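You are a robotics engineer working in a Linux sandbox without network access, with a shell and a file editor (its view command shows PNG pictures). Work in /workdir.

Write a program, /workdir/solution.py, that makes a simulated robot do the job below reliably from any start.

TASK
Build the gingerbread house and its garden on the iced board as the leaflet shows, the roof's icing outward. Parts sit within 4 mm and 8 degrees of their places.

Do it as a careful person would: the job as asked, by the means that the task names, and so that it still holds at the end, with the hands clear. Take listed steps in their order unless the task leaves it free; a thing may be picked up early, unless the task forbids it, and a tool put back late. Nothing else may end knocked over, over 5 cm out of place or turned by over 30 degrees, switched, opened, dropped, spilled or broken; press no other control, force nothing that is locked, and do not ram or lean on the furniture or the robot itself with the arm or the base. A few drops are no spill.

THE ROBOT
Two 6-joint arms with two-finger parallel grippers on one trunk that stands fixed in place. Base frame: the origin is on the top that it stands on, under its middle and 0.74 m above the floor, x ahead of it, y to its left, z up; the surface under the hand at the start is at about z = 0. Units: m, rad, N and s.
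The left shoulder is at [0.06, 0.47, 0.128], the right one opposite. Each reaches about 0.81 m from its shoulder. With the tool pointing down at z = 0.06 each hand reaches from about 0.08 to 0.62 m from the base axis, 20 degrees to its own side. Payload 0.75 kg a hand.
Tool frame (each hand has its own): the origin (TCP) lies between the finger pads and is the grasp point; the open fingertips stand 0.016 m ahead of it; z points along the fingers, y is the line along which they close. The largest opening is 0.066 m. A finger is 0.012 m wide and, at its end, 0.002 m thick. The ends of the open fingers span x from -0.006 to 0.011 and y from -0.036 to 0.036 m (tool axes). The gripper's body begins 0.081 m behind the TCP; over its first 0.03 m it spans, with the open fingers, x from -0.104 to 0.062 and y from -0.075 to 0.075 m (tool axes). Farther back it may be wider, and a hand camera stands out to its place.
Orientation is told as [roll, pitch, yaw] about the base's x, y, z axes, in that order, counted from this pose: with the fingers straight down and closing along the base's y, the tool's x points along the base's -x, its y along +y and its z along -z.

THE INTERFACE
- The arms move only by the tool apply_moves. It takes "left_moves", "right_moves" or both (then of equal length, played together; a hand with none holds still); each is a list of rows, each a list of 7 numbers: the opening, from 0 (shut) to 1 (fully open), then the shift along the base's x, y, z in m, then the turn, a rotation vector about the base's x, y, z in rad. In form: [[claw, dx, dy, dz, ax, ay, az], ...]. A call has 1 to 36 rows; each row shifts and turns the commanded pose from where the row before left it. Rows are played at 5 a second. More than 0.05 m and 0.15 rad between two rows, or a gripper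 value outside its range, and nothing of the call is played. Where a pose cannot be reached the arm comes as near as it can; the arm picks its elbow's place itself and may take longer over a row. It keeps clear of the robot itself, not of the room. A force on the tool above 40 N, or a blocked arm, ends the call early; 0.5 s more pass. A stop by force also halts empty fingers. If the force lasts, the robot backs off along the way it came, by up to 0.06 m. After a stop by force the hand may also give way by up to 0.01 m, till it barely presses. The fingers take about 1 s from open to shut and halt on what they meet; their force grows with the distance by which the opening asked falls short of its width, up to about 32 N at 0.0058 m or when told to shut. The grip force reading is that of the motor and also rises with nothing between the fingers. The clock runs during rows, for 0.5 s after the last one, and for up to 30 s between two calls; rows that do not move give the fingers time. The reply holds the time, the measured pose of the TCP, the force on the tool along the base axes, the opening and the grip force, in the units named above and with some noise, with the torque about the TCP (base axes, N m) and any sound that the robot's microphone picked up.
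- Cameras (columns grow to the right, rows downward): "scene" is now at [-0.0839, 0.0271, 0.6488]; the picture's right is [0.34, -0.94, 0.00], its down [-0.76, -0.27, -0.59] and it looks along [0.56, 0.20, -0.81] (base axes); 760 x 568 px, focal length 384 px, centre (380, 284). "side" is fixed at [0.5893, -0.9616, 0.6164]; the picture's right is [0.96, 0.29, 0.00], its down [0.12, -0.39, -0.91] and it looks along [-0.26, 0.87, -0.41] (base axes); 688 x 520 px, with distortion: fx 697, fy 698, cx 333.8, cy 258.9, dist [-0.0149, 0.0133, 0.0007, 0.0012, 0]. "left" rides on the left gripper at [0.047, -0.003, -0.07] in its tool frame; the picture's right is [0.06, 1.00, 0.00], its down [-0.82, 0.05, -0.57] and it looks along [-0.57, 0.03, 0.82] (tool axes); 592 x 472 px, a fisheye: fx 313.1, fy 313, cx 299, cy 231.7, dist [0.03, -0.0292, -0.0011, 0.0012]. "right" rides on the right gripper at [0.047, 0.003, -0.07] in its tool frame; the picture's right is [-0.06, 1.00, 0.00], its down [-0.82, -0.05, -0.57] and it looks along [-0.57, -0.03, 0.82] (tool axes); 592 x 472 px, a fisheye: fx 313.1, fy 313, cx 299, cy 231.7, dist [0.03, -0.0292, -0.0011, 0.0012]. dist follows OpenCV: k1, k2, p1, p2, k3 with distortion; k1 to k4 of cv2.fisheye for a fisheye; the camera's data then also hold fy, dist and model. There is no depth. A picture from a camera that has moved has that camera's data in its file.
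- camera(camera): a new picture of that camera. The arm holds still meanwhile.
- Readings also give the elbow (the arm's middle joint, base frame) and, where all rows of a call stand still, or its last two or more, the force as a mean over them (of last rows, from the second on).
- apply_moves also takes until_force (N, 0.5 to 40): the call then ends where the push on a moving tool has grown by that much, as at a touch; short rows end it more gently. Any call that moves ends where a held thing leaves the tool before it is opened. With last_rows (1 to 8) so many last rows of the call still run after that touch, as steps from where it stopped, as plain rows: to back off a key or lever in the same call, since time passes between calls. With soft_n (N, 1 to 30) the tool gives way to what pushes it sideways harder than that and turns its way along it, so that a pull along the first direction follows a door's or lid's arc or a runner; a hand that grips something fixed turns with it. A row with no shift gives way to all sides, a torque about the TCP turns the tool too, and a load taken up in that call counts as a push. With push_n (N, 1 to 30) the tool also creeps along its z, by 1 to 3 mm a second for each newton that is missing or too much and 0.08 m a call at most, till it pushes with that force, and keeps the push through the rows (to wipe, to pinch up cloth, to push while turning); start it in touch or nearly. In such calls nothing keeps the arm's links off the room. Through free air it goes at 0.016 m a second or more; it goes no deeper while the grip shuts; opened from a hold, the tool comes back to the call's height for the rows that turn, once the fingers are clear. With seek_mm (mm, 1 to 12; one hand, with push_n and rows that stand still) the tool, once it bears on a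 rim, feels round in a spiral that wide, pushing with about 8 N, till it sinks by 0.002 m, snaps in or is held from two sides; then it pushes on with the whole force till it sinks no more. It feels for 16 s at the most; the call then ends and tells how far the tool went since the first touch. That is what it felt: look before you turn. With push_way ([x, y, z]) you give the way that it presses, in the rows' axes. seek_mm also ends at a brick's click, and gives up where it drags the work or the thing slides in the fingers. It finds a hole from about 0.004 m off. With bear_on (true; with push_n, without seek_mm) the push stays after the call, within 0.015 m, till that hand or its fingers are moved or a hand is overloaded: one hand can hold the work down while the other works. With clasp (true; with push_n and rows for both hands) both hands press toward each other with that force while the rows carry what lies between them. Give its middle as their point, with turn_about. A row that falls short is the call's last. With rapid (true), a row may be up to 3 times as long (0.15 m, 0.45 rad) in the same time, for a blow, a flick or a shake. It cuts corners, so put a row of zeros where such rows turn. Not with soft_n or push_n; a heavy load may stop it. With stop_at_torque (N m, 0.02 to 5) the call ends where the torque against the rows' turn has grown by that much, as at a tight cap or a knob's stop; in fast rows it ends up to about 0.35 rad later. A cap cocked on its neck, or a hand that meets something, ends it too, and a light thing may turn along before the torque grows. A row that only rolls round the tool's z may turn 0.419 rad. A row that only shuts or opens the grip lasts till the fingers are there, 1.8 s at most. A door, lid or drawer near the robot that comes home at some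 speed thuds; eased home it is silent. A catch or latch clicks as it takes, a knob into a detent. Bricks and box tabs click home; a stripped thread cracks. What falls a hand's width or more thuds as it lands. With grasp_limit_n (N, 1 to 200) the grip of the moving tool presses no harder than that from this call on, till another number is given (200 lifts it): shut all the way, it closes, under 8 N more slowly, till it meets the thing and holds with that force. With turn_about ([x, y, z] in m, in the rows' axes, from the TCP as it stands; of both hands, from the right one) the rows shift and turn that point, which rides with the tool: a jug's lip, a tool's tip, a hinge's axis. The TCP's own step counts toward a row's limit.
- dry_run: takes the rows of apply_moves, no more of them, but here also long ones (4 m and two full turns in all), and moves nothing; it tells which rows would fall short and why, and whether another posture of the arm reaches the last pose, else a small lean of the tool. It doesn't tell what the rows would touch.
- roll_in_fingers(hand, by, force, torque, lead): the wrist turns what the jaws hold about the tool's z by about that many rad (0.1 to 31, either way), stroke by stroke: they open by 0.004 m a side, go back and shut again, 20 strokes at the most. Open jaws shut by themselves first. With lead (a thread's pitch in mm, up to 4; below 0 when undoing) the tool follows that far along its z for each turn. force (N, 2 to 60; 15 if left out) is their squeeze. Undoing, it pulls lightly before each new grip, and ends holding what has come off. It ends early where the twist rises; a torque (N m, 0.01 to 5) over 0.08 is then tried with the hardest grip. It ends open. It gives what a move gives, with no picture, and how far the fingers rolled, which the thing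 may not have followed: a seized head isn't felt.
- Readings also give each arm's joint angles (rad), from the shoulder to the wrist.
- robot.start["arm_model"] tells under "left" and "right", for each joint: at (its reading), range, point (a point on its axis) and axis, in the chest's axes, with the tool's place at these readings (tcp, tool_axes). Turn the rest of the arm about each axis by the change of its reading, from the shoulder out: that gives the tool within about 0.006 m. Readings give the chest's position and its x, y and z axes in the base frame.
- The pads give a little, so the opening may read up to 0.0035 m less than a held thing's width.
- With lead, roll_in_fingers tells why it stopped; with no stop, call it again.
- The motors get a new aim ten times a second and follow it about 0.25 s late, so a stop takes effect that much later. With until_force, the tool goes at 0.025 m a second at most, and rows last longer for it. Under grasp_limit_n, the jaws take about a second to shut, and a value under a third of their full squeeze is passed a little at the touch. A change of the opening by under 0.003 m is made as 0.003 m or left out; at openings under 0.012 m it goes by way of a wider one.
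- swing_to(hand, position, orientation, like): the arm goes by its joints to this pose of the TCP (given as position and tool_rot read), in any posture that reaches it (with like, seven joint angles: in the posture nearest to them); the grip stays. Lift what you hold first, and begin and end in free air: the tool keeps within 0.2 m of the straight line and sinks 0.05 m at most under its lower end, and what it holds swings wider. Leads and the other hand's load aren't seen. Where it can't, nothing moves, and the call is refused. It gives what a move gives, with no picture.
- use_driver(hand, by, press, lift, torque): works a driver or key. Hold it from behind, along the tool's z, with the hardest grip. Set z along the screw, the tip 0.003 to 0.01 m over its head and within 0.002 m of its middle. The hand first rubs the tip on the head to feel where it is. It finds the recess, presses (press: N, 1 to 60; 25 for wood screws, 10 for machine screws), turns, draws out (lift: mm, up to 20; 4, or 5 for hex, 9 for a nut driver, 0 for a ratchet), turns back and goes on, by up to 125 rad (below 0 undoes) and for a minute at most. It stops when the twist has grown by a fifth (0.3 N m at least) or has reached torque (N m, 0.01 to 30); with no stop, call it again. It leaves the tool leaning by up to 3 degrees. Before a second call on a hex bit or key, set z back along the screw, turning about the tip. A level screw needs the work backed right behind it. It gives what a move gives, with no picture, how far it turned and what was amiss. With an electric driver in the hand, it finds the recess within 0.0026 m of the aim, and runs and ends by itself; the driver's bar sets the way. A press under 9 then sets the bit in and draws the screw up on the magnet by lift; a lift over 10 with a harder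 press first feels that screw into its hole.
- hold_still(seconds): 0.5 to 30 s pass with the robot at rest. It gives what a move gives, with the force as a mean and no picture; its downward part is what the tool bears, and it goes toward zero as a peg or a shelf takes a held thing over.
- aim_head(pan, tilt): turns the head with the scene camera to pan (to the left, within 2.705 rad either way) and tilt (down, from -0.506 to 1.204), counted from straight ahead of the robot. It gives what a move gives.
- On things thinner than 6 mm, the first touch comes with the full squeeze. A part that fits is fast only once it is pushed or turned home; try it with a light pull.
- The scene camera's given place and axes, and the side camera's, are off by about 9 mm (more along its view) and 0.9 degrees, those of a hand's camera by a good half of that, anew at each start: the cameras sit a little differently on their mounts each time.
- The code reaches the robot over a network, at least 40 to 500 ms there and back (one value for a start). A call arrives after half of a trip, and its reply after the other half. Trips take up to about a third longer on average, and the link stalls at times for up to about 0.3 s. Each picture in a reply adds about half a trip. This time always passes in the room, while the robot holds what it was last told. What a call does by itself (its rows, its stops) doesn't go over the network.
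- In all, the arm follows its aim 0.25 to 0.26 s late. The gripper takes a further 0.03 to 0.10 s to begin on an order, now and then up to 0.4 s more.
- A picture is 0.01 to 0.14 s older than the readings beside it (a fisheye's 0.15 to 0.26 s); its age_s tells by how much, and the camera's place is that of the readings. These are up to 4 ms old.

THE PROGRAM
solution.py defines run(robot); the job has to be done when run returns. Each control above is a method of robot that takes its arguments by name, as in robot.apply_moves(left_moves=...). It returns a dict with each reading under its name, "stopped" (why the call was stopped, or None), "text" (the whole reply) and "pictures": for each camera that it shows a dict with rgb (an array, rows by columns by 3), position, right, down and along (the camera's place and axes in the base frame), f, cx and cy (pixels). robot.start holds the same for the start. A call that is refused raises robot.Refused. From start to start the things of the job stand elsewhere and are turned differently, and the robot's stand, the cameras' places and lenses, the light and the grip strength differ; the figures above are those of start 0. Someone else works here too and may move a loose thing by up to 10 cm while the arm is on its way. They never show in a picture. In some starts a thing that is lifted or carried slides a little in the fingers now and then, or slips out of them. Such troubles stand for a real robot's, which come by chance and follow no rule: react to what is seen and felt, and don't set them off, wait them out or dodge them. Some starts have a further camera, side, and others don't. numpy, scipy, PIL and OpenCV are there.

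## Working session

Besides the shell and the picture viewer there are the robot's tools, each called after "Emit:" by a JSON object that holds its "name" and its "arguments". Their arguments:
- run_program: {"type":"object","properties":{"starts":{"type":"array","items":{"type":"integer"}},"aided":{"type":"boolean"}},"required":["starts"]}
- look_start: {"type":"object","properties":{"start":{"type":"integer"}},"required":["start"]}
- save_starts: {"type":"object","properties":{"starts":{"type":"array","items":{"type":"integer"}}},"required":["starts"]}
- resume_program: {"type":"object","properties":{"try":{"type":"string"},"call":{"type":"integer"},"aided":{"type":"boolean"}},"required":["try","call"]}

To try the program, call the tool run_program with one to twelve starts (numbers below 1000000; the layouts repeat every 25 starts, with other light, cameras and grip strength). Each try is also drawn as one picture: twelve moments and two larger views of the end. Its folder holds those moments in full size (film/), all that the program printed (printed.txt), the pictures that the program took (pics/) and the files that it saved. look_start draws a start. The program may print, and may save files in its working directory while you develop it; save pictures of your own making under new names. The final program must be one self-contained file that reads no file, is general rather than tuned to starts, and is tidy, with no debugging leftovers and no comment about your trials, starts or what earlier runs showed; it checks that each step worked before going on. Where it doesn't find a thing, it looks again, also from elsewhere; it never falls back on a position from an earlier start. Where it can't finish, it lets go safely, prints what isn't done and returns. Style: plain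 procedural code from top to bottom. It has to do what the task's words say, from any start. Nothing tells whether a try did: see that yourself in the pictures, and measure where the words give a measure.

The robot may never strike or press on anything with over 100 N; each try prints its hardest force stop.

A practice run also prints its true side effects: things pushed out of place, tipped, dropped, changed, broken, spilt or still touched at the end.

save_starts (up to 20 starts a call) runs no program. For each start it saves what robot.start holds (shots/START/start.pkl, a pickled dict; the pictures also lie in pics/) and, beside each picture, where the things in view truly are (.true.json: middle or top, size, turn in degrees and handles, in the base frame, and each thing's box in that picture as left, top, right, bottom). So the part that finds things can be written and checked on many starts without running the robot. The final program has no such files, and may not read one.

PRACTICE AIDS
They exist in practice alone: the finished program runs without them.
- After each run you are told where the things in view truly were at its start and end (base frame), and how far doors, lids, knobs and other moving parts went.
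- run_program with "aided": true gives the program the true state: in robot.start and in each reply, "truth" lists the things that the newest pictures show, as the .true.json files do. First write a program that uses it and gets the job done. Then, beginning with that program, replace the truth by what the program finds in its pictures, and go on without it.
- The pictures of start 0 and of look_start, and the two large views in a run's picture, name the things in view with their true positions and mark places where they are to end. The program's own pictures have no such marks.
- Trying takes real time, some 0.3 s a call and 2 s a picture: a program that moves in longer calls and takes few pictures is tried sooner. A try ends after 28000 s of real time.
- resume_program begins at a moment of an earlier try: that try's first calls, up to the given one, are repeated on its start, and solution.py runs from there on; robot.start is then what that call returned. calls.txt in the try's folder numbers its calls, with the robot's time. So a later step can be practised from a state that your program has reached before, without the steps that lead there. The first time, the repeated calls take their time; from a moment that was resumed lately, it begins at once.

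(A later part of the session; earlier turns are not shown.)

Emit:
{"name": "run_program", "arguments": {"starts": [26,27,28,30,31,32,33,34,35,36,42,43], "aided": true}}

```text
start 26: the program ran to its end; ended at 1768 s after 959 calls; force stops 0; side effects: none; picture: runs/016_start26/film.png
truly, at the start (base frame, m): iced house board middle [0.327, 0.157, 0.008], turned -88.0 degrees; gingerbread side wall middle [0.238, 0.461, 0.048], turned -101.0 degrees; gingerbread roof panel middle [0.317, 0.446, 0.05], turned -101.0 degrees; gingerbread door gable middle [0.396, 0.431, 0.07], turned -101.0 degrees; lower tree half middle [0.231, -0.088, 0.042], turned -87.0 degrees; pointed tree half middle [0.276, -0.085, 0.051], turned -87.0 degrees; gingerbread side wall middle [0.278, 0.454, 0.048], turned -101.0 degrees; gingerbread roof panel middle [0.356, 0.438, 0.05], turned -101.0 degrees; gingerbread window gable middle [0.435, 0.423, 0.07], turned -101.0 degrees; lower tree half middle [0.235, -0.172, 0.042], turned -87.0 degrees; pointed tree half middle [0.28, -0.169, 0.051], turned -87.0 degrees; gingerbread man middle [0.186, -0.088, 0.047], turned -87.0 degrees; gingerbread fence middle [0.19, -0.168, 0.034], turned -87.0 degrees; lollipop middle [0.452, 0.044, 0.009], turned -146.0 degrees; lollipop middle [0.185, -0.249, 0.009], turned -173.0 degrees; striped candy stick middle [0.138, -0.134, 0.03], turned -87.0 degrees
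truly, at the end (base frame, m): iced house board middle [0.327, 0.159, 0.008], turned -88.0 degrees; gingerbread side wall middle [0.358, 0.203, 0.048], turned 2.0 degrees; gingerbread roof panel middle [0.356, 0.193, 0.115], turned -178.0 degrees; gingerbread door gable middle [0.316, 0.158, 0.078], turned 92.0 degrees; lower tree half middle [0.343, 0.266, 0.037], turned -88.0 degrees; pointed tree half middle [0.443, -0.145, 0.002], turned 167.0 degrees; gingerbread side wall middle [0.36, 0.116, 0.048], turned 2.0 degrees; gingerbread roof panel middle [0.36, 0.126, 0.115], turned 2.0 degrees; gingerbread window gable middle [0.402, 0.161, 0.078], turned 92.0 degrees; lower tree half middle [0.351, 0.052, 0.037], turned 92.0 degrees; pointed tree half middle [0.351, 0.051, 0.054], turned 2.0 degrees; gingerbread man middle [0.249, 0.213, 0.043], turned -87.0 degrees; gingerbread fence middle [0.254, 0.099, 0.03], turned 92.0 degrees; lollipop middle [0.453, 0.044, 0.009], turned -146.0 degrees; lollipop middle [0.259, 0.034, 0.043], turned -122.0 degrees; striped candy stick middle [0.36, 0.159, 0.149], turned 2.0 degrees
pointed tree half: no way was found to bring the pointed tree half to its place
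pointed tree half: no way was found to bring the pointed tree half to its place
pointed tree half: no way was found to bring the pointed tree half to its place
pointed tree half: no way was found to bring the pointed tree half to its place
pointed tree half: no way was found to bring the pointed tree half to its place
yellow lollipop: it doesn't go in
red lollipop: the fingers missed it
red lollipop: no way was found to bring the red lollipop to its place
red lollipop: no way was found to bring the red lollipop to its place
red lollipop: no way was found to bring the red lollipop to its place
red lollipop: no way was found to bring the red lollipop to its place
Not done: ['pointed tree half', 'red lollipop']
calls 959 real 2341 cpu 180 sim 1767.5

start 27: the program ran to its end; ended at 2040 s after 1049 calls; force stops 0; side effects: gb tip0 broken; picture: runs/016_start27/film.png
truly, at the start (base frame, m): iced house board middle [0.289, 0.166, 0.008], turned -89.0 degrees; gingerbread side wall middle [0.256, 0.419, 0.048], turned -84.0 degrees; gingerbread roof panel middle [0.335, 0.428, 0.05], turned -84.0 degrees; gingerbread door gable middle [0.415, 0.436, 0.07], turned -84.0 degrees; lower tree half middle [0.319, -0.075, 0.042], turned -90.0 degrees; pointed tree half middle [0.364, -0.075, 0.051], turned -90.0 degrees; gingerbread side wall middle [0.295, 0.423, 0.048], turned -84.0 degrees; gingerbread roof panel middle [0.375, 0.432, 0.05], turned -84.0 degrees; gingerbread window gable middle [0.454, 0.441, 0.07], turned -84.0 degrees; lower tree half middle [0.319, -0.159, 0.042], turned -90.0 degrees; pointed tree half middle [0.364, -0.159, 0.051], turned -90.0 degrees; gingerbread man middle [0.274, -0.073, 0.047], turned -90.0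 degrees; gingerbread fence middle [0.274, -0.153, 0.034], turned -90.0 degrees; lollipop middle [0.15, -0.108, 0.009], turned 97.0 degrees; lollipop middle [0.429, -0.025, 0.009], turned -106.0 degrees; striped candy stick middle [0.224, -0.117, 0.03], turned -90.0 degrees
truly, at the end (base frame, m): iced house board middle [0.291, 0.165, 0.008], turned -90.0 degrees; gingerbread side wall middle [0.324, 0.208, 0.048], turned -180.0 degrees; gingerbread roof panel middle [0.323, 0.197, 0.115], turned -180.0 degrees; gingerbread door gable middle [0.282, 0.164, 0.078], turned 90.0 degrees; lower tree half middle [0.312, 0.271, 0.037], turned -90.0 degrees; pointed tree half middle [0.313, 0.272, 0.054], turned 179.0 degrees; gingerbread side wall middle [0.324, 0.122, 0.048], turned 0.0 degrees; gingerbread roof panel middle [0.323, 0.131, 0.114], turned 0.0 degrees; gingerbread window gable middle [0.367, 0.164, 0.078], turned 90.0 degrees; lower tree half middle [0.312, 0.058, 0.037], turned 90.0 degrees; pointed tree half middle [0.125, -0.225, 0.038], turned -116.0 degrees; gingerbread man middle [0.217, 0.222, 0.043], turned -89.0 degrees; gingerbread fence middle [0.217, 0.106, 0.03], turned 91.0 degrees; lollipop middle [0.496, 0.356, 0.009], turned -19.0 degrees; lollipop middle [0.429, -0.025, 0.009], turned -106.0 degrees; striped candy stick middle [0.321, 0.164, 0.149], turned -180.0 degrees
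pointed tree half: no way was found to bring the pointed tree half to its place
pointed tree half: no way was found to bring the pointed tree half to its place
pointed tree half: no way was found to bring the pointed tree half to its place
pointed tree half: no way was found to bring the pointed tree half to its place
pointed tree half: no way was found to bring the pointed tree half to its place
fence: it doesn't go in
fence: it doesn't go in
yellow lollipop: no way was found to bring the yellow lollipop to its place
yellow lollipop: no way was found to bring the yellow lollipop to its place
yellow lollipop: no way was found to bring the yellow lollipop to its place
yellow lollipop: no way was found to bring the yellow lollipop to its place
yellow lollipop: no way was found to bring the yellow lollipop to its place
red lollipop: it doesn't go in
red lollipop: it doesn't go in
red lollipop: it doesn't go in
red lollipop: it doesn't go in
red lollipop: it doesn't go in
Not done: ['pointed tree half', 'yellow lollipop', 'red lollipop']
calls 1049 real 2660 cpu 201 sim 2039.4

start 28: the program ran to its end; ended at 2001 s after 1045 calls; force stops 0; side effects: none; picture: runs/016_start28/film.png
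truly, at the start (base frame, m): iced house board middle [0.333, 0.166, 0.008], turned -89.0 degrees; gingerbread side wall middle [0.265, 0.458, 0.048], turned -97.0 degrees; gingerbread roof panel middle [0.344, 0.448, 0.05], turned -97.0 degrees; gingerbread door gable middle [0.424, 0.439, 0.07], turned -97.0 degrees; lower tree half middle [0.34, -0.103, 0.042], turned -86.0 degrees; pointed tree half middle [0.385, -0.1, 0.051], turned -86.0 degrees; gingerbread side wall middle [0.304, 0.453, 0.048], turned -97.0 degrees; gingerbread roof panel middle [0.384, 0.444, 0.05], turned -97.0 degrees; gingerbread window gable middle [0.463, 0.434, 0.07], turned -97.0 degrees; lower tree half middle [0.346, -0.187, 0.042], turned -86.0 degrees; pointed tree half middle [0.391, -0.184, 0.051], turned -86.0 degrees; gingerbread man middle [0.295, -0.105, 0.047], turned -86.0 degrees; gingerbread fence middle [0.301, -0.184, 0.034], turned -86.0 degrees; lollipop middle [0.179, 0.163, 0.009], turned -114.0 degrees; lollipop middle [0.4, 0.002, 0.009], turned -43.0 degrees; striped candy stick middle [0.248, -0.152, 0.03], turned -86.0 degrees
truly, at the end (base frame, m): iced house board middle [0.334, 0.165, 0.008], turned -89.0 degrees; gingerbread side wall middle [0.365, 0.208, 0.048], turned -179.0 degrees; gingerbread roof panel middle [0.362, 0.198, 0.114], turned -180.0 degrees; gingerbread door gable middle [0.322, 0.164, 0.078], turned 91.0 degrees; lower tree half middle [0.352, 0.272, 0.037], turned -89.0 degrees; pointed tree half middle [0.352, 0.271, 0.054], turned 180.0 degrees; gingerbread side wall middle [0.366, 0.122, 0.048], turned -179.0 degrees; gingerbread roof panel middle [0.368, 0.131, 0.114], turned 0.0 degrees; gingerbread window gable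 middle [0.408, 0.165, 0.078], turned 91.0 degrees; lower tree half middle [0.356, 0.059, 0.037], turned 91.0 degrees; pointed tree half middle [0.117, -0.235, 0.038], turned -106.0 degrees; gingerbread man middle [0.259, 0.222, 0.043], turned -89.0 degrees; gingerbread fence middle [0.26, 0.107, 0.03], turned 90.0 degrees; lollipop middle [0.283, 0.255, 0.025], turned 108.0 degrees; lollipop middle [0.263, 0.043, 0.043], turned 60.0 degrees; striped candy stick middle [0.366, 0.165, 0.149], turned 0.0 degrees
pointed tree half: no way was found to bring the pointed tree half to its place
pointed tree half: no way was found to bring the pointed tree half to its place
pointed tree half: no way was found to bring the pointed tree half to its place
pointed tree half: no way was found to bring the pointed tree half to its place
pointed tree half: no way was found to bring the pointed tree half to its place
red lollipop: it doesn't go in
red lollipop: it doesn't go in
red lollipop: it doesn't go in
red lollipop: it doesn't go in
red lollipop: it slipped out of the fingers
Not done: ['roof panel', 'pointed tree half', 'red lollipop']
calls 1045 real 2472 cpu 209 sim 2000.5

start 30: the program ran to its end; ended at 2513 s after 1389 calls; force stops 0; side effects: gb tip1 broken; picture: runs/016_start30/film.png
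truly, at the start (base frame, m): iced house board middle [0.303, 0.16, 0.008], turned -86.0 degrees; gingerbread side wall middle [0.236, 0.464, 0.048], turned -93.0 degrees; gingerbread roof panel middle [0.316, 0.46, 0.05], turned -93.0 degrees; gingerbread door gable middle [0.396, 0.456, 0.07], turned -93.0 degrees; lower tree half middle [0.291, -0.12, 0.042], turned -68.0 degrees; pointed tree half middle [0.332, -0.102, 0.051], turned -68.0 degrees; gingerbread side wall middle [0.276, 0.462, 0.048], turned -93.0 degrees; gingerbread roof panel middle [0.356, 0.458, 0.05], turned -93.0 degrees; gingerbread window gable middle [0.436, 0.455, 0.07], turned -93.0 degrees; lower tree half middle [0.323, -0.197, 0.042], turned -68.0 degrees; pointed tree half middle [0.364, -0.18, 0.051], turned -68.0 degrees; gingerbread man middle [0.248, -0.135, 0.047], turned -68.0 degrees; gingerbread fence middle [0.279, -0.209, 0.034], turned -68.0 degrees; lollipop middle [0.457, -0.189, 0.009], turned 12.0 degrees; lollipop middle [0.437, 0.042, 0.009], turned 144.0 degrees; striped candy stick middle [0.219, -0.195, 0.03], turned -68.0 degrees
truly, at the end (base frame, m): iced house board middle [0.304, 0.159, 0.008], turned -86.0 degrees; gingerbread side wall middle [0.333, 0.203, 0.048], turned -176.0 degrees; gingerbread roof panel middle [0.335, 0.193, 0.114], turned -176.0 degrees; gingerbread door gable middle [0.294, 0.156, 0.078], turned 94.0 degrees; lower tree half middle [0.315, 0.266, 0.037], turned -86.0 degrees; pointed tree half middle [0.316, 0.265, 0.054], turned -175.0 degrees; gingerbread side wall middle [0.339, 0.118, 0.048], turned 4.0 degrees; gingerbread roof panel middle [0.339, 0.126, 0.114], turned 4.0 degrees; gingerbread window gable middle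 [0.379, 0.163, 0.078], turned -86.0 degrees; lower tree half middle [0.333, 0.053, 0.037], turned 95.0 degrees; pointed tree half middle [0.333, 0.052, 0.054], turned 4.0 degrees; gingerbread man middle [0.225, 0.21, 0.043], turned -85.0 degrees; gingerbread fence middle [0.235, 0.095, 0.03], turned 94.0 degrees; lollipop middle [0.127, 0.231, 0.009], turned 103.0 degrees; lollipop middle [0.241, 0.032, 0.043], turned -29.0 degrees; striped candy stick middle [0.335, 0.16, 0.149], turned -176.0 degrees
side wall: it doesn't go in
gingerbread man: it doesn't go in
gingerbread man: it doesn't go in
gingerbread man: it doesn't go in
fence: there is no free way for the left arm
red lollipop: it doesn't go in
red lollipop: it doesn't go in
red lollipop: it slipped out of the fingers
red lollipop: it doesn't go in
red lollipop: it doesn't go in
Not done: ['red lollipop']
calls 1389 real 3312 cpu 238 sim 2513.3

start 31: the program ran to its end; ended at 2330 s after 1421 calls; force stops 0; side effects: none; picture: runs/016_start31/film.png
truly, at the start (base frame, m): iced house board middle [0.241, 0.242, 0.008], turned -179.0 degrees; gingerbread side wall middle [0.262, 0.487, 0.048], turned -81.0 degrees; gingerbread roof panel middle [0.341, 0.5, 0.05], turned -81.0 degrees; gingerbread door gable middle [0.42, 0.513, 0.07], turned -81.0 degrees; lower tree half middle [0.268, -0.057, 0.042], turned -78.0 degrees; pointed tree half middle [0.311, -0.048, 0.051], turned -78.0 degrees; gingerbread side wall middle [0.301, 0.493, 0.048], turned -81.0 degrees; gingerbread roof panel middle [0.38, 0.506, 0.05], turned -81.0 degrees; gingerbread window gable middle [0.459, 0.519, 0.07], turned -81.0 degrees; lower tree half middle [0.285, -0.139, 0.042], turned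 -78.0 degrees; pointed tree half middle [0.329, -0.13, 0.051], turned -78.0 degrees; gingerbread man middle [0.223, -0.065, 0.047], turned -78.0 degrees; gingerbread fence middle [0.24, -0.143, 0.034], turned -78.0 degrees; lollipop middle [0.482, 0.278, 0.009], turned -53.0 degrees; lollipop middle [0.154, 0.052, 0.009], turned -44.0 degrees; striped candy stick middle [0.184, -0.119, 0.03], turned -78.0 degrees
truly, at the end (base frame, m): iced house board middle [0.242, 0.24, 0.008], turned -179.0 degrees; gingerbread side wall middle [0.286, 0.208, 0.048], turned -89.0 degrees; gingerbread roof panel middle [0.341, 0.5, 0.05], turned -81.0 degrees; gingerbread door gable middle [0.42, 0.513, 0.07], turned -81.0 degrees; lower tree half middle [0.34, 0.101, 0.003], turned 98.0 degrees; pointed tree half middle [0.348, 0.223, 0.054], turned -88.0 degrees; gingerbread side wall middle [0.454, 0.005, 0.04], turned -74.0 degrees; gingerbread roof panel middle [0.38, 0.506, 0.05], turned -81.0 degrees; gingerbread window gable middle [0.459, 0.519, 0.07], turned -81.0 degrees; lower tree half middle [0.136, 0.218, 0.037], turned -178.0 degrees; pointed tree half middle [0.135, 0.218, 0.054], turned 92.0 degrees; gingerbread man middle [0.298, 0.316, 0.043], turned 2.0 degrees; gingerbread fence middle [0.182, 0.313, 0.03], turned -178.0 degrees; lollipop middle [0.158, 0.031, 0.009], turned 51.0 degrees; lollipop middle [0.118, 0.309, 0.043], turned -147.0 degrees; striped candy stick middle [0.183, -0.117, 0.03], turned -78.0 degrees
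side wall: it doesn't go in
side wall: it doesn't go in
side wall: it doesn't go in
side wall: it doesn't go in
side wall: it doesn't go in
side wall: it doesn't go in
pointed tree half: it doesn't go in
red lollipop: it isn't where it was
red lollipop: it doesn't go in
red lollipop: it doesn't go in
red lollipop: it slipped out of the fingers
red lollipop: it doesn't go in
Not done: ['side wall', 'door gable', 'window gable', 'roof panel', 'roof panel', 'candy stick', 'red lollipop']
calls 1421 real 2957 cpu 239 sim 2329.5

start 32: the program ran to its end; ended at 2120 s after 1123 calls; force stops 0; side effects: gb gable1 broken; picture: runs/016_start32/film.png
truly, at the start (base frame, m): iced house board middle [0.271, 0.187, 0.008], turned 169.0 degrees; gingerbread side wall middle [0.197, 0.448, 0.048], turned -83.0 degrees; gingerbread roof panel middle [0.277, 0.457, 0.05], turned -83.0 degrees; gingerbread door gable middle [0.356, 0.466, 0.07], turned -83.0 degrees; lower tree half middle [0.305, -0.097, 0.042], turned -70.0 degrees; pointed tree half middle [0.348, -0.082, 0.051], turned -70.0 degrees; gingerbread side wall middle [0.237, 0.452, 0.048], turned -83.0 degrees; gingerbread roof panel middle [0.316, 0.461, 0.05], turned -83.0 degrees; gingerbread window gable middle [0.396, 0.47, 0.07], turned -83.0 degrees; lower tree half middle [0.334, -0.176, 0.042], turned -70.0 degrees; pointed tree half middle [0.376, -0.161, 0.051], turned -70.0 degrees; gingerbread man middle [0.262, -0.111, 0.047], turned -70.0 degrees; gingerbread fence middle [0.289, -0.186, 0.034], turned -70.0 degrees; lollipop middle [0.425, 0.126, 0.009], turned -166.0 degrees; lollipop middle [0.147, 0.005, 0.009], turned 120.0 degrees; striped candy stick middle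 [0.23, -0.169, 0.03], turned -70.0 degrees
truly, at the end (base frame, m): iced house board middle [0.271, 0.187, 0.008], turned 169.0 degrees; gingerbread side wall middle [0.308, 0.146, 0.048], turned -101.0 degrees; gingerbread roof panel middle [0.298, 0.147, 0.114], turned 80.0 degrees; gingerbread door gable middle [0.273, 0.196, 0.078], turned 170.0 degrees; lower tree half middle [0.373, 0.147, 0.037], turned 169.0 degrees; pointed tree half middle [0.142, -0.181, 0.002], turned 93.0 degrees; gingerbread side wall middle [0.223, 0.162, 0.048], turned -100.0 degrees; gingerbread roof panel middle [0.233, 0.159, 0.114], turned -100.0 degrees; gingerbread window gable middle [0.258, 0.111, 0.078], turned 169.0 degrees; lower tree half middle [0.162, 0.187, 0.037], turned -10.0 degrees; pointed tree half middle [0.38, 0.329, 0.002], turned 64.0 degrees; gingerbread man middle [0.343, 0.248, 0.043], turned 169.0 degrees; gingerbread fence middle [0.227, 0.271, 0.03], turned -10.0 degrees; lollipop middle [0.424, 0.232, 0.018], turned -98.0 degrees; lollipop middle [0.165, 0.279, 0.043], turned -29.0 degrees; striped candy stick middle [0.266, 0.156, 0.149], turned -100.0 degrees
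pointed tree half: no way was found to bring the pointed tree half to its place
pointed tree half: no way was found to bring the pointed tree half to its place
pointed tree half: no way was found to bring the pointed tree half to its place
pointed tree half: no way was found to bring the pointed tree half to its place
pointed tree half: no way was found to bring the pointed tree half to its place
fence: there is no free way for the left arm
fence: there is no free way for the left arm
red lollipop: it doesn't go in
red lollipop: it doesn't go in
red lollipop: it doesn't go in
red lollipop: it doesn't go in
red lollipop: it slipped out of the fingers
Not done: ['pointed tree half', 'pointed tree half', 'red lollipop']
calls 1123 real 2745 cpu 190 sim 2120.4

start 33: the program ran to its end; ended at 1523 s after 875 calls; force stops 1, the hardest at 41 N; side effects: none; picture: runs/016_start33/film.png
truly, at the start (base frame, m): iced house board middle [0.345, 0.188, 0.008], turned -92.0 degrees; gingerbread side wall middle [0.233, 0.514, 0.048], turned -112.0 degrees; gingerbread roof panel middle [0.307, 0.483, 0.05], turned -112.0 degrees; gingerbread door gable middle [0.381, 0.453, 0.07], turned -112.0 degrees; lower tree half middle [0.311, -0.032, 0.042], turned -90.0 degrees; pointed tree half middle [0.356, -0.031, 0.051], turned -90.0 degrees; gingerbread side wall middle [0.27, 0.499, 0.048], turned -112.0 degrees; gingerbread roof panel middle [0.344, 0.468, 0.05], turned -112.0 degrees; gingerbread window gable middle [0.418, 0.438, 0.07], turned -112.0 degrees; lower tree half middle [0.311, -0.116, 0.042], turned -90.0 degrees; pointed tree half middle [0.356, -0.115, 0.051], turned -90.0 degrees; gingerbread man middle [0.266, -0.03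, 0.047], turned -90.0 degrees; gingerbread fence middle [0.266, -0.11, 0.034], turned -90.0 degrees; lollipop middle [0.486, -0.12, 0.009], turned -10.0 degrees; lollipop middle [0.138, -0.027, 0.009], turned -18.0 degrees; striped candy stick middle [0.216, -0.074, 0.03], turned -90.0 degrees
truly, at the end (base frame, m): iced house board middle [0.345, 0.187, 0.008], turned -92.0 degrees; gingerbread side wall middle [0.378, 0.23, 0.048], turned 178.0 degrees; gingerbread roof panel middle [0.377, 0.221, 0.114], turned 178.0 degrees; gingerbread door gable middle [0.333, 0.189, 0.078], turned -92.0 degrees; lower tree half middle [0.369, 0.293, 0.037], turned -91.0 degrees; pointed tree half middle [0.111, -0.178, 0.002], turned 94.0 degrees; gingerbread side wall middle [0.375, 0.143, 0.048], turned -2.0 degrees; gingerbread roof panel middle [0.376, 0.154, 0.114], turned -2.0 degrees; gingerbread window gable middle [0.418, 0.186, 0.078], turned -92.0 degrees; lower tree half middle [0.361, 0.081, 0.037], turned -93.0 degrees; pointed tree half middle [0.362, 0.079, 0.054], turned -2.0 degrees; gingerbread man middle [0.272, 0.247, 0.043], turned -91.0 degrees; gingerbread fence middle [0.268, 0.132, 0.03], turned 87.0 degrees; lollipop middle [0.177, 0.314, 0.009], turned 1.0 degrees; lollipop middle [0.269, 0.068, 0.043], turned 166.0 degrees; striped candy stick middle [0.372, 0.188, 0.149], turned 178.0 degrees
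lower tree half: the right arm was stopped: stopped in row 4 (right hand): the force on the tool passed its limit at 41 N (the readings are from after the stop); the commanded pose is now the measured one
pointed tree half: no way was found to bring the pointed tree half to its place
pointed tree half: no way was found to bring the pointed tree half to its place
pointed tree half: no way was found to bring the pointed tree half to its place
pointed tree half: no way was found to bring the pointed tree half to its place
pointed tree half: no way was found to bring the pointed tree half to its place
red lollipop: it doesn't go in
red lollipop: it doesn't go in
red lollipop: it doesn't go in
red lollipop: it doesn't go in
red lollipop: it doesn't go in
Not done: ['pointed tree half', 'red lollipop']
calls 875 real 2010 cpu 150 sim 1523.2

start 34: the program ran to its end; ended at 1734 s after 826 calls; force stops 0; side effects: gb tip1 broken; picture: runs/016_start34/film.png
truly, at the start (base frame, m): iced house board middle [0.33, 0.137, 0.008], turned -90.0 degrees; gingerbread side wall middle [0.234, 0.452, 0.048], turned -114.0 degrees; gingerbread roof panel middle [0.307, 0.42, 0.05], turned -114.0 degrees; gingerbread door gable middle [0.38, 0.387, 0.07], turned -114.0 degrees; lower tree half middle [0.33, -0.063, 0.042], turned -90.0 degrees; pointed tree half middle [0.375, -0.063, 0.051], turned -90.0 degrees; gingerbread side wall middle [0.27, 0.436, 0.048], turned -114.0 degrees; gingerbread roof panel middle [0.343, 0.404, 0.05], turned -114.0 degrees; gingerbread window gable middle [0.417, 0.371, 0.07], turned -114.0 degrees; lower tree half middle [0.33, -0.147, 0.042], turned -90.0 degrees; pointed tree half middle [0.375, -0.147,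 0.051], turned -92.0 degrees; gingerbread man middle [0.285, -0.061, 0.047], turned -90.0 degrees; gingerbread fence middle [0.285, -0.141, 0.034], turned -90.0 degrees; lollipop middle [0.185, 0.057, 0.009], turned 170.0 degrees; lollipop middle [0.386, -0.199, 0.02], turned 178.0 degrees; striped candy stick middle [0.235, -0.105, 0.03], turned -90.0 degrees
truly, at the end (base frame, m): iced house board middle [0.33, 0.137, 0.008], turned -90.0 degrees; gingerbread side wall middle [0.363, 0.18, 0.048], turned 179.0 degrees; gingerbread roof panel middle [0.362, 0.17, 0.114], turned 180.0 degrees; gingerbread door gable middle [0.319, 0.137, 0.078], turned 90.0 degrees; lower tree half middle [0.35, 0.243, 0.037], turned -90.0 degrees; pointed tree half middle [0.35, 0.244, 0.054], turned 0.0 degrees; gingerbread side wall middle [0.363, 0.093, 0.048], turned 180.0 degrees; gingerbread roof panel middle [0.36, 0.103, 0.115], turned 0.0 degrees; gingerbread window gable middle [0.405, 0.136, 0.078], turned -91.0 degrees; lower tree half middle [0.349, 0.03, 0.037], turned 89.0 degrees; pointed tree half middle [0.173, 0.012, 0.009], turned -74.0 degrees; gingerbread man middle [0.159, -0.182, 0.035], turned 90.0 degrees; gingerbread fence middle [0.253, 0.08, 0.03], turned 88.0 degrees; lollipop middle [0.185, 0.058, 0.009], turned 169.0 degrees; lollipop middle [0.258, 0.015, 0.043], turned 125.0 degrees; striped candy stick middle [0.361, 0.137, 0.149], turned 180.0 degrees
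pointed tree half: it can't be seen in the hand
pointed tree half: there is no free spot to lay it on
gingerbread man: no way was found to bring the gingerbread man to its place
gingerbread man: no way was found to bring the gingerbread man to its place
gingerbread man: no way was found to bring the gingerbread man to its place
gingerbread man: no way was found to bring the gingerbread man to its place
gingerbread man: no way was found to bring the gingerbread man to its place
red lollipop: it isn't where it was
red lollipop: the red lollipop can't be found
~~~~~~~~~^^^^^^
  File "solution.py", line 1443, in find_again
    find_lollipop(part, where(part)[:3, 3])
                        ~~~~~~~~~~~^^^^^^^
TypeError: 'NoneType' object is not subscriptable

calls 826 real 2235 cpu 150 sim 1733.8

start 35: the program ran to its end; ended at 1898 s after 914 calls; force stops 0; side effects: gb foot1 broken; picture: runs/016_start35/film.png
truly, at the start (base frame, m): iced house board middle [0.302, 0.17, 0.008], turned 12.0 degrees; gingerbread side wall middle [0.201, 0.437, 0.048], turned -100.0 degrees; gingerbread roof panel middle [0.28, 0.423, 0.05], turned -100.0 degrees; gingerbread door gable middle [0.358, 0.409, 0.07], turned -100.0 degrees; lower tree half middle [0.261, -0.106, 0.042], turned -85.0 degrees; pointed tree half middle [0.306, -0.103, 0.051], turned -85.0 degrees; gingerbread side wall middle [0.24, 0.43, 0.048], turned -100.0 degrees; gingerbread roof panel middle [0.319, 0.416, 0.05], turned -100.0 degrees; gingerbread window gable middle [0.398, 0.402, 0.07], turned -100.0 degrees; lower tree half middle [0.267, -0.19, 0.042], turned -85.0 degrees; pointed tree half middle [0.312, -0.186, 0.051], turned -85.0 degrees; gingerbread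 man middle [0.216, -0.108, 0.047], turned -85.0 degrees; gingerbread fence middle [0.222, -0.187, 0.034], turned -85.0 degrees; lollipop middle [0.494, -0.078, 0.009], turned 23.0 degrees; lollipop middle [0.516, -0.214, 0.009], turned 161.0 degrees; striped candy stick middle [0.169, -0.155, 0.03], turned -85.0 degrees
truly, at the end (base frame, m): iced house board middle [0.302, 0.17, 0.008], turned 12.0 degrees; gingerbread side wall middle [0.272, 0.196, 0.044], turned 102.0 degrees; gingerbread roof panel middle [0.279, 0.423, 0.05], turned -100.0 degrees; gingerbread door gable middle [0.358, 0.409, 0.07], turned -100.0 degrees; lower tree half middle [0.19, 0.197, 0.019], turned 11.0 degrees; pointed tree half middle [0.37, 0.001, 0.038], turned 13.0 degrees; gingerbread side wall middle [0.337, 0.211, 0.048], turned -78.0 degrees; gingerbread roof panel middle [0.319, 0.416, 0.05], turned -100.0 degrees; gingerbread window gable middle [0.397, 0.402, 0.07], turned -100.0 degrees; lower tree half middle [0.399, 0.224, 0.034], turned 12.0 degrees; pointed tree half middle [0.312, -0.186, 0.051], turned -85.0 degrees; gingerbread man middle [0.262, 0.084, 0.043], turned 12.0 degrees; gingerbread fence middle [0.375, 0.109, 0.03], turned -169.0 degrees; lollipop middle [0.494, -0.078, 0.009], turned 23.0 degrees; lollipop middle [0.516, -0.214, 0.009], turned 161.0 degrees; striped candy stick middle [0.169, -0.155, 0.03], turned -85.0 degrees
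side wall: it doesn't go in
side wall: it doesn't go in
side wall: it can't be found
side wall: it can't be found
side wall: it can't be found
lower tree half: it can't be found
lower tree half: it can't be found
lower tree half: it can't be found
lower tree half: it can't be found
lower tree half: it can't be found
pointed tree half: it doesn't go in
yellow lollipop: no way was found to bring the yellow lollipop to its place
yellow lollipop: no way was found to bring the yellow lollipop to its place
yellow lollipop: no way was found to bring the yellow lollipop to its place
yellow lollipop: no way was found to bring the yellow lollipop to its place
yellow lollipop: no way was found to bring the yellow lollipop to its place
red lollipop: no way was found to bring the red lollipop to its place
red lollipop: no way was found to bring the red lollipop to its place
red lollipop: no way was found to bring the red lollipop to its place
red lollipop: no way was found to bring the red lollipop to its place
red lollipop: no way was found to bring the red lollipop to its place
Not done: ['side wall', 'door gable', 'window gable', 'roof panel', 'roof panel', 'candy stick', 'lower tree half', 'pointed tree half', 'pointed tree half', 'yellow lollipop', 'red lollipop']
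calls 914 real 2377 cpu 157 sim 1897.6

start 36: the program ran to its end; ended at 2044 s after 1051 calls; force stops 0; side effects: gb foot1 broken; gb tip1 broken; picture: runs/016_start36/film.png
truly, at the start (base frame, m): iced house board middle [0.3, 0.208, 0.008], turned 5.0 degrees; gingerbread side wall middle [0.197, 0.474, 0.048], turned -75.0 degrees; gingerbread roof panel middle [0.274, 0.495, 0.05], turned -75.0 degrees; gingerbread door gable middle [0.352, 0.515, 0.07], turned -75.0 degrees; lower tree half middle [0.237, -0.047, 0.042], turned -84.0 degrees; pointed tree half middle [0.282, -0.042, 0.051], turned -84.0 degrees; gingerbread side wall middle [0.236, 0.484, 0.048], turned -75.0 degrees; gingerbread roof panel middle [0.313, 0.505, 0.05], turned -75.0 degrees; gingerbread window gable middle [0.39, 0.525, 0.07], turned -75.0 degrees; lower tree half middle [0.246, -0.13, 0.042], turned -84.0 degrees; pointed tree half middle [0.29, -0.126, 0.051], turned -84.0 degrees; gingerbread man middle [0.192, -0.049, 0.047], turned -84.0 degrees; gingerbread fence middle [0.2, -0.129, 0.034], turned -84.0 degrees; lollipop middle [0.455, -0.196, 0.009], turned -142.0 degrees; lollipop middle [0.402, -0.173, 0.009], turned -97.0 degrees; striped candy stick middle [0.147, -0.098, 0.03], turned -84.0 degrees
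truly, at the end (base frame, m): iced house board middle [0.3, 0.208, 0.008], turned 5.0 degrees; gingerbread side wall middle [0.255, 0.235, 0.048], turned -85.0 degrees; gingerbread roof panel middle [0.264, 0.236, 0.114], turned -85.0 degrees; gingerbread door gable middle [0.301, 0.195, 0.078], turned 6.0 degrees; lower tree half middle [0.191, 0.216, 0.037], turned 5.0 degrees; pointed tree half middle [0.193, 0.216, 0.054], turned 94.0 degrees; gingerbread side wall middle [0.34, 0.243, 0.048], turned -84.0 degrees; gingerbread roof panel middle [0.33, 0.241, 0.114], turned 95.0 degrees; gingerbread window gable middle [0.293, 0.281, 0.078], turned 5.0 degrees; lower tree half middle [0.404, 0.235, 0.037], turned -173.0 degrees; pointed tree half middle [0.402, 0.235, 0.054], turned -83.0 degrees; gingerbread man middle [0.249, 0.127, 0.043], turned 6.0 degrees; gingerbread fence middle [0.364, 0.137, 0.03], turned -174.0 degrees; lollipop middle [0.183, 0.125, 0.022], turned 81.0 degrees; lollipop middle [0.428, 0.147, 0.043], turned 170.0 degrees; striped candy stick middle [0.297, 0.238, 0.149], turned 95.0 degrees
pointed tree half: no way was found to bring the pointed tree half to its place
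red lollipop: it doesn't go in
red lollipop: it doesn't go in
red lollipop: it doesn't go in
red lollipop: it slipped out of the fingers
red lollipop: no way was found to bring the red lollipop to its place
Not done: ['red lollipop']
calls 1051 real 2672 cpu 176 sim 2043.8

start 42: the program ran to its end; ended at 1781 s after 918 calls; force stops 0; side effects: none; picture: runs/016_start42/film.png
truly, at the start (base frame, m): iced house board middle [0.292, 0.142, 0.008], turned -88.0 degrees; gingerbread side wall middle [0.249, 0.481, 0.048], turned -106.0 degrees; gingerbread roof panel middle [0.326, 0.46, 0.05], turned -106.0 degrees; gingerbread door gable middle [0.403, 0.439, 0.07], turned -106.0 degrees; lower tree half middle [0.246, -0.078, 0.042], turned -83.0 degrees; pointed tree half middle [0.29, -0.073, 0.051], turned -83.0 degrees; gingerbread side wall middle [0.287, 0.471, 0.048], turned -106.0 degrees; gingerbread roof panel middle [0.364, 0.449, 0.05], turned -106.0 degrees; gingerbread window gable middle [0.442, 0.428, 0.07], turned -106.0 degrees; lower tree half middle [0.255, -0.161, 0.042], turned -83.0 degrees; pointed tree half middle [0.3, -0.156, 0.051], turned -83.0 degrees; gingerbread man middle [0.201, -0.081, 0.047], turned -83.0 degrees; gingerbread fence middle [0.21, -0.16, 0.034], turned -83.0 degrees; lollipop middle [0.309, 0.256, 0.025], turned -24.0 degrees; lollipop middle [0.406, -0.01, 0.009], turned -41.0 degrees; striped candy stick middle [0.156, -0.13, 0.03], turned -83.0 degrees
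truly, at the end (base frame, m): iced house board middle [0.292, 0.141, 0.008], turned -88.0 degrees; gingerbread side wall middle [0.323, 0.185, 0.048], turned 2.0 degrees; gingerbread roof panel middle [0.323, 0.174, 0.115], turned -178.0 degrees; gingerbread door gable middle [0.282, 0.14, 0.078], turned 92.0 degrees; lower tree half middle [0.308, 0.248, 0.037], turned -88.0 degrees; pointed tree half middle [0.431, -0.069, 0.002], turned 164.0 degrees; gingerbread side wall middle [0.326, 0.099, 0.048], turned 2.0 degrees; gingerbread roof panel middle [0.327, 0.108, 0.114], turned 2.0 degrees; gingerbread window gable middle [0.367, 0.142, 0.078], turned -87.0 degrees; lower tree half middle [0.315, 0.034, 0.037], turned 92.0 degrees; pointed tree half middle [0.316, 0.036, 0.054], turned -178.0 degrees; gingerbread man middle [0.215, 0.195, 0.043], turned -87.0 degrees; gingerbread fence middle [0.219, 0.08, 0.03], turned 91.0 degrees; lollipop middle [0.449, 0.135, 0.009], turned 45.0 degrees; lollipop middle [0.224, 0.016, 0.043], turned -57.0 degrees; striped candy stick middle [0.325, 0.141, 0.149], turned -178.0 degrees
pointed tree half: no way was found to bring the pointed tree half to its place
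pointed tree half: no way was found to bring the pointed tree half to its place
pointed tree half: no way was found to bring the pointed tree half to its place
pointed tree half: no way was found to bring the pointed tree half to its place
pointed tree half: no way was found to bring the pointed tree half to its place
red lollipop: it doesn't go in
red lollipop: it doesn't go in
red lollipop: it doesn't go in
red lollipop: it doesn't go in
red lollipop: it doesn't go in
Not done: ['pointed tree half', 'red lollipop']
calls 918 real 2307 cpu 180 sim 1781.1

start 43: the program ran to its end; ended at 1535 s after 900 calls; force stops 0; side effects: none; picture: runs/016_start43/film.png
truly, at the start (base frame, m): iced house board middle [0.253, 0.166, 0.008], turned -23.0 degrees; gingerbread side wall middle [0.213, 0.449, 0.048], turned -95.0 degrees; gingerbread roof panel middle [0.293, 0.443, 0.05], turned -95.0 degrees; gingerbread door gable middle [0.372, 0.437, 0.07], turned -95.0 degrees; lower tree half middle [0.271, -0.074, 0.042], turned -103.0 degrees; pointed tree half middle [0.315, -0.084, 0.051], turned -103.0 degrees; gingerbread side wall middle [0.253, 0.446, 0.048], turned -95.0 degrees; gingerbread roof panel middle [0.333, 0.44, 0.05], turned -95.0 degrees; gingerbread window gable middle [0.412, 0.434, 0.07], turned -95.0 degrees; lower tree half middle [0.252, -0.156, 0.042], turned -103.0 degrees; pointed tree half middle [0.296, -0.165, 0.051], turned -103.0 degrees; gingerbread man middle [0.227, -0.062, 0.047], turned -103.0 degrees; gingerbread fence middle [0.21, -0.14, 0.034], turned -103.0 degrees; lollipop middle [0.085, 0.014, 0.009], turned -157.0 degrees; lollipop middle [0.482, -0.1, 0.009], turned 42.0 degrees; striped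 candy stick middle [0.169, -0.094, 0.03], turned -103.0 degrees
truly, at the end (base frame, m): iced house board middle [0.254, 0.165, 0.008], turned -23.0 degrees; gingerbread side wall middle [0.227, 0.211, 0.048], turned -113.0 degrees; gingerbread roof panel middle [0.235, 0.208, 0.114], turned -113.0 degrees; gingerbread door gable middle [0.248, 0.155, 0.078], turned -23.0 degrees; lower tree half middle [0.164, 0.226, 0.037], turned -23.0 degrees; pointed tree half middle [0.416, 0.027, 0.038], turned -80.0 degrees; gingerbread side wall middle [0.305, 0.178, 0.048], turned -113.0 degrees; gingerbread roof panel middle [0.295, 0.179, 0.114], turned 67.0 degrees; gingerbread window gable middle [0.282, 0.234, 0.078], turned -23.0 degrees; lower tree half middle [0.359, 0.142, 0.037], turned 157.0 degrees; pointed tree half middle [0.405, -0.234, 0.002], turned 121.0 degrees; gingerbread man middle [0.172, 0.118, 0.043], turned -21.0 degrees; gingerbread fence middle [0.277, 0.073, 0.03], turned 157.0 degrees; lollipop middle [0.085, 0.014, 0.009], turned -157.0 degrees; lollipop middle [0.338, 0.051, 0.043], turned -111.0 degrees; striped candy stick middle [0.265, 0.195, 0.149], turned 67.0 degrees
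pointed tree half: no way was found to bring the pointed tree half to its place
pointed tree half: no way was found to bring the pointed tree half to its place
pointed tree half: no way was found to bring the pointed tree half to its place
pointed tree half: no way was found to bring the pointed tree half to its place
pointed tree half: no way was found to bring the pointed tree half to its place
pointed tree half: no way was found to bring the pointed tree half to its place
pointed tree half: no way was found to bring the pointed tree half to its place
pointed tree half: no way was found to bring the pointed tree half to its place
pointed tree half: no way was found to bring the pointed tree half to its place
pointed tree half: no way was found to bring the pointed tree half to its place
gingerbread man: it doesn't go in
gingerbread man: it doesn't go in
red lollipop: no way was found to bring the red lollipop to its place
red lollipop: no way was found to bring the red lollipop to its place
red lollipop: no way was found to bring the red lollipop to its place
red lollipop: no way was found to bring the red lollipop to its place
red lollipop: no way was found to bring the red lollipop to its place
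Not done: ['roof panel', 'pointed tree half', 'pointed tree half', 'red lollipop']
calls 900 real 2082 cpu 193 sim 1534.5
```

```bash
cd /workdir; grep -h "RESULT" runs/016_*/log.txt | grep -E "roof|stick" | sed -E 's/ +/ /g; s/\[ /[/g; s/\. / /g; s/\.\]/]/g; s/-0 /0 /g; s/array//; s/RESULT//; s/ panel//; s/candy//' | cut -c1-80 | paste - - | column -t -s$'\t'; grep -c nudge runs/016_*/log.txt | tr '\n' ' '
```

```text
runs/016_start26/log.txt:0 runs/016_start27/log.txt:0 runs/016_start28/log.txt:18 runs/016_start30/log.txt:0 runs/016_start31/log.txt:0 runs/016_start32/log.txt:0 runs/016_start33/log.txt:0 runs/016_start34/log.txt:0 runs/016_start35/log.txt:0 runs/016_start36/log.txt:0 runs/016_start42/log.txt:0 runs/016_start43/log.txt:18 bash: column: command not found
```

```bash
cd /workdir; grep -n "CK" runs/016_start42/log.txt | tail -9 | sed -E 's/ +/ /g; s/\[ /[/g; s/\. / /g' | cut -c1-130; n=$(grep "CK.*take red" runs/016_start42/log.txt | tail -1 | sed -E 's/\[([0-9]+)\].*/\1/'); ./lg 016_start42 $n $((n+48)) 130
```

```text
724:[509] === CK 509 hand_over red lollipop grip [0 0 57 0 180 0.] t 1373
736:[522] === CK 522 set_down red lollipop left q [-0.9 -0.2 2.3 0 1 -2 ] t 1409
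843:[598] === CK 598 set_down red lollipop left q [-0.7 -0.3 2.5 -0.5 0.7 -1.3] t 1593
876:[621] === CK 621 take red lollipop left grip [-3 0 32.8 0 120 0 ] cost 2.2 t 1648
884:[631] === CK 631 set_down red lollipop left q [-0.3 0.2 2.3 -0.9 1.4 2.6] t 1669
991:[707] === CK 707 set_down red lollipop left q [-0.2 0.3 2.3 -0.9 1.4 2.6] t 1846
1094:[777] === CK 777 set_down red lollipop left q [-0.3 0.3 2.3 -0.9 1.4 2.6] t 1999
1197:[847] === CK 847 set_down red lollipop left q [-0.3 0.3 2.3 -0.9 1.4 2.6] t 2144
1293:[910] === CK 910 lay_aside red lollipop t 2277
[621] spot 621 red lollipop True 63/0.89 [175 327.5 8.9]
[621] === CK 621 take red lollipop left grip [-3 0 32.8 0 120 0 ] cost 2.2 t 1648
[622] travel right [300.8 -304.5 276 ] err [-0.8 -4.5 -6 0.6 -1.8 1.8] cpu 0.1
[625] travel left [158.1 317.2 48 ] err [-0.3 -0.8 0.2 -0.1 -0.4 0.1] cpu 0.2
[626] sight 626l red lollipop ok 41/0.73s3 47/0.85s3 [-3.3 -1.7 0.9 0.3 1.4 -0.1]
[627] glide l err [-0.2 0.6 0.5 0.3 0 0.1] F [0.2, 0.1, 3.8]
[628] glide l err [-0.8 -0.3 -0.6 0 0 0.1] F [-1.9, -1.6, 4.2]
[629] sight 629l red lollipop NO 37/0.63s26 37/0.63s28 38/0.64s28 37/0.63s28
[630] closed 0.0028 29.7
[631] === CK 631 set_down red lollipop left q [-0.3 0.2 2.3 -0.9 1.4 2.6] t 1669
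[633] travel left [223 266.3 78.3] err [-0.2 1 1 -0.2 -0.2 -0.1] cpu 0.1
[635] travel right [203.4 194.8 144.5] err [-1 8.5 11.2 -1.6 0.1 -0.6] cpu 0.1
[636] sight 636r board ok 85/0.74s8 85/0.74s9 85/0.74s9 85/0.74s9 [0.4 -2.1 -0.7 -0.3 0 -0.1]
[636] sight 636r red lollipop ok 39/0.93s4 [3.9 -0.1 0.4 0.4 -0.4 0 ]
[637] glide l err [0 0.8 0.4 0.2 -0.3 -0.2] F [-5.6, 1.4, 1.6]
[638] sight 638l board ok 77/0.65s5 80/0.68s5 80/0.68s5 81/0.68s5 [-0.5 -1 0.4 -0.1 0 0 ]
[638] sight 638l red lollipop NO 32/0.84s23
[639] glide l err [0.1 -0.1 -0.3 0.2 0.2 -0.1] F [0.0, 0.7, 4.3]
[640] sight 640r board ok 80/0.76s3 80/0.76s3 80/0.76s3 80/0.76s3 [0.1 0.1 0 0.1 0 0 ]
[640] sight 640r red lollipop ok 37/1.00s4 [-0.3 0.1 -0.1 0.2 0.2 0 ]
[641] glide l err [0 0.6 0.5 -0.3 0.1 0.3] F [-4.1, 1.0, 2.1]
[642] glide l err [-0.3 -1.3 0.2 -0.4 0 -0.2] F [-6.3, 0.2, 1.6]
[643] glide l err [-0.8 0.5 -1 0.4 0.3 -0.2] F [2.2, 0.2, 2.7]
[644] glide l* err [0.2 1.5 5.7 0 -0.6 0.7] F [1.3, 3.5, 16.6]
[645] glide l* err [0.8 2.3 8.5 0.1 -1.3 1.1] F [1.0, 4.4, 25.3]
[646] sight 646r board ok 77/0.76s2 77/0.76s2 77/0.76s2 77/0.76s2 [0.1 0.1 -0.1 0 0 0 ]
[646] sight 646r red lollipop ok 34/0.94s3 [-0.9 -0.2 -0.1 0 1.2 0 ]
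[646] INSERT red lollipop False [-0.1 2 8.4 0.1 -0.1 1.1]
[647] glide l err [4 -1.8 -1.6 -0.5 -0.5 -0.3] F [0.0, -0.2, -6.2]
[648] sight 648r board ok 80/0.78s1 80/0.78s1 80/0.78s1 80/0.78s1 [0 -0.1 0 0 0 0 ]
[648] sight 648r red lollipop ok 35/0.97s7 [-0.2 0.3 0 0.2 0.2 0 ]
[649] glide l err [-0.5 0.7 1.6 0 0.3 0.2] F [-5.4, 0.5, 1.3]
[650] glide l err [0.3 -0.5 -0.8 0.2 0 -0.3] F [2.2, -0.6, 3.4]
[651] sight 651l board ok 93/0.69s2 96/0.71s2 97/0.71s2 96/0.71s2 [-0.2 0.1 0.3 0.1 0 0.1]
[651] sight 651l red lollipop NO 26/0.67s36
[652] glide l err [-1.6 1.2 0.4 0 -0.1 0.4] F [-3.8, 1.0, 3.0]
[653] sight 653r board ok 78/0.77s2 78/0.77s2 78/0.77s2 78/0.77s2 [0.1 0 -0.1 0 0 0 ]
[653] sight 653r red lollipop ok 35/0.97s4 [0.1 -0.1 0.1 0.1 0 0 ]
[654] glide l err [-0.2 0.2 0.2 0 0.1 0.1] F [6.0, -0.6, -5.2]
[655] glide l* err [0.6 0.3 6.1 -0.5 -0.6 0.7] F [0.1, 4.3, 19.3]
[656] glide l* err [1 0.8 9 -0.1 -1 0.6] F [-0.2, 4.6, 25.2]
[657] sight 657r board ok 78/0.78s1 78/0.78s1 78/0.78s1 78/0.78s1 [0.1 0 -0.1 0 0 0 ]
[657] sight 657r red lollipop ok 35/0.97s4 [-0.2 -0.1 -0.9 0 0.2 0 ]
[657] INSERT red lollipop False [0.7 0.6 8.1 -0.1 -0.8 0.6]
[658] glide l err [1.9 -1.4 -0.9 -0.6 0 -0.3] F [0.4, -0.5, -6.4]
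[659] sight 659r board ok 79/0.77s2 79/0.77s2 79/0.77s2 79/0.77s2 [-0.1 -0.2 0 0 0 0 ]
[659] sight 659r red lollipop ok 37/0.95s7 [0.2 0.1 0.4 0.2 -0.1 0 ]
[660] glide l err [0.6 0.5 0.8 0.3 0 -0.1] F [-4.1, 0.9, 3.4]
[661] glide l err [-0.1 -0.3 -0.1 0.2 0.2 -0.2] F [-5.0, 1.6, 1.6]
[662] sight 662l board ok 84/0.66s1 84/0.67s1 84/0.67s1 84/0.67s1 [-0.1 -0.2 0.3 0 0 0 ]
[662] sight 662l red lollipop NO 7/0.18s-1
[663] glide l err [-0.4 0.4 0.4 -0.1 0.2 0 ] F [-3.4, 2.0, 2.5]
[664] sight 664r board ok 76/0.77s1 76/0.77s1 76/0.77s1 76/0.77s1 [0 0 0 0 0 -0]
[664] sight 664r red lollipop ok 34/0.92s3 [-0.1 -0.1 0 0.1 0 0 ]
[665] glide l err [0.6 0.2 -0.8 -0.2 -0.1 0.1] F [2.0, -0.4, 3.6]
[666] glide l err [0 -0.8 0.5 0.1 -0.2 0.1] F [5.2, -1.4, -6.6]
[667] glide l err [-0.2 -1.3 -0.7 -0.5 0 0 ] F [-6.0, 2.6, 2.4]
[668] glide l* err [1.5 1.4 5.6 -0.4 -0.8 0.8] F [-0.9, 4.3, 19.9]
[669] glide l* err [2.4 2.7 8.5 0.4 -1.5 0.7] F [3.0, 2.1, 21.6]
```

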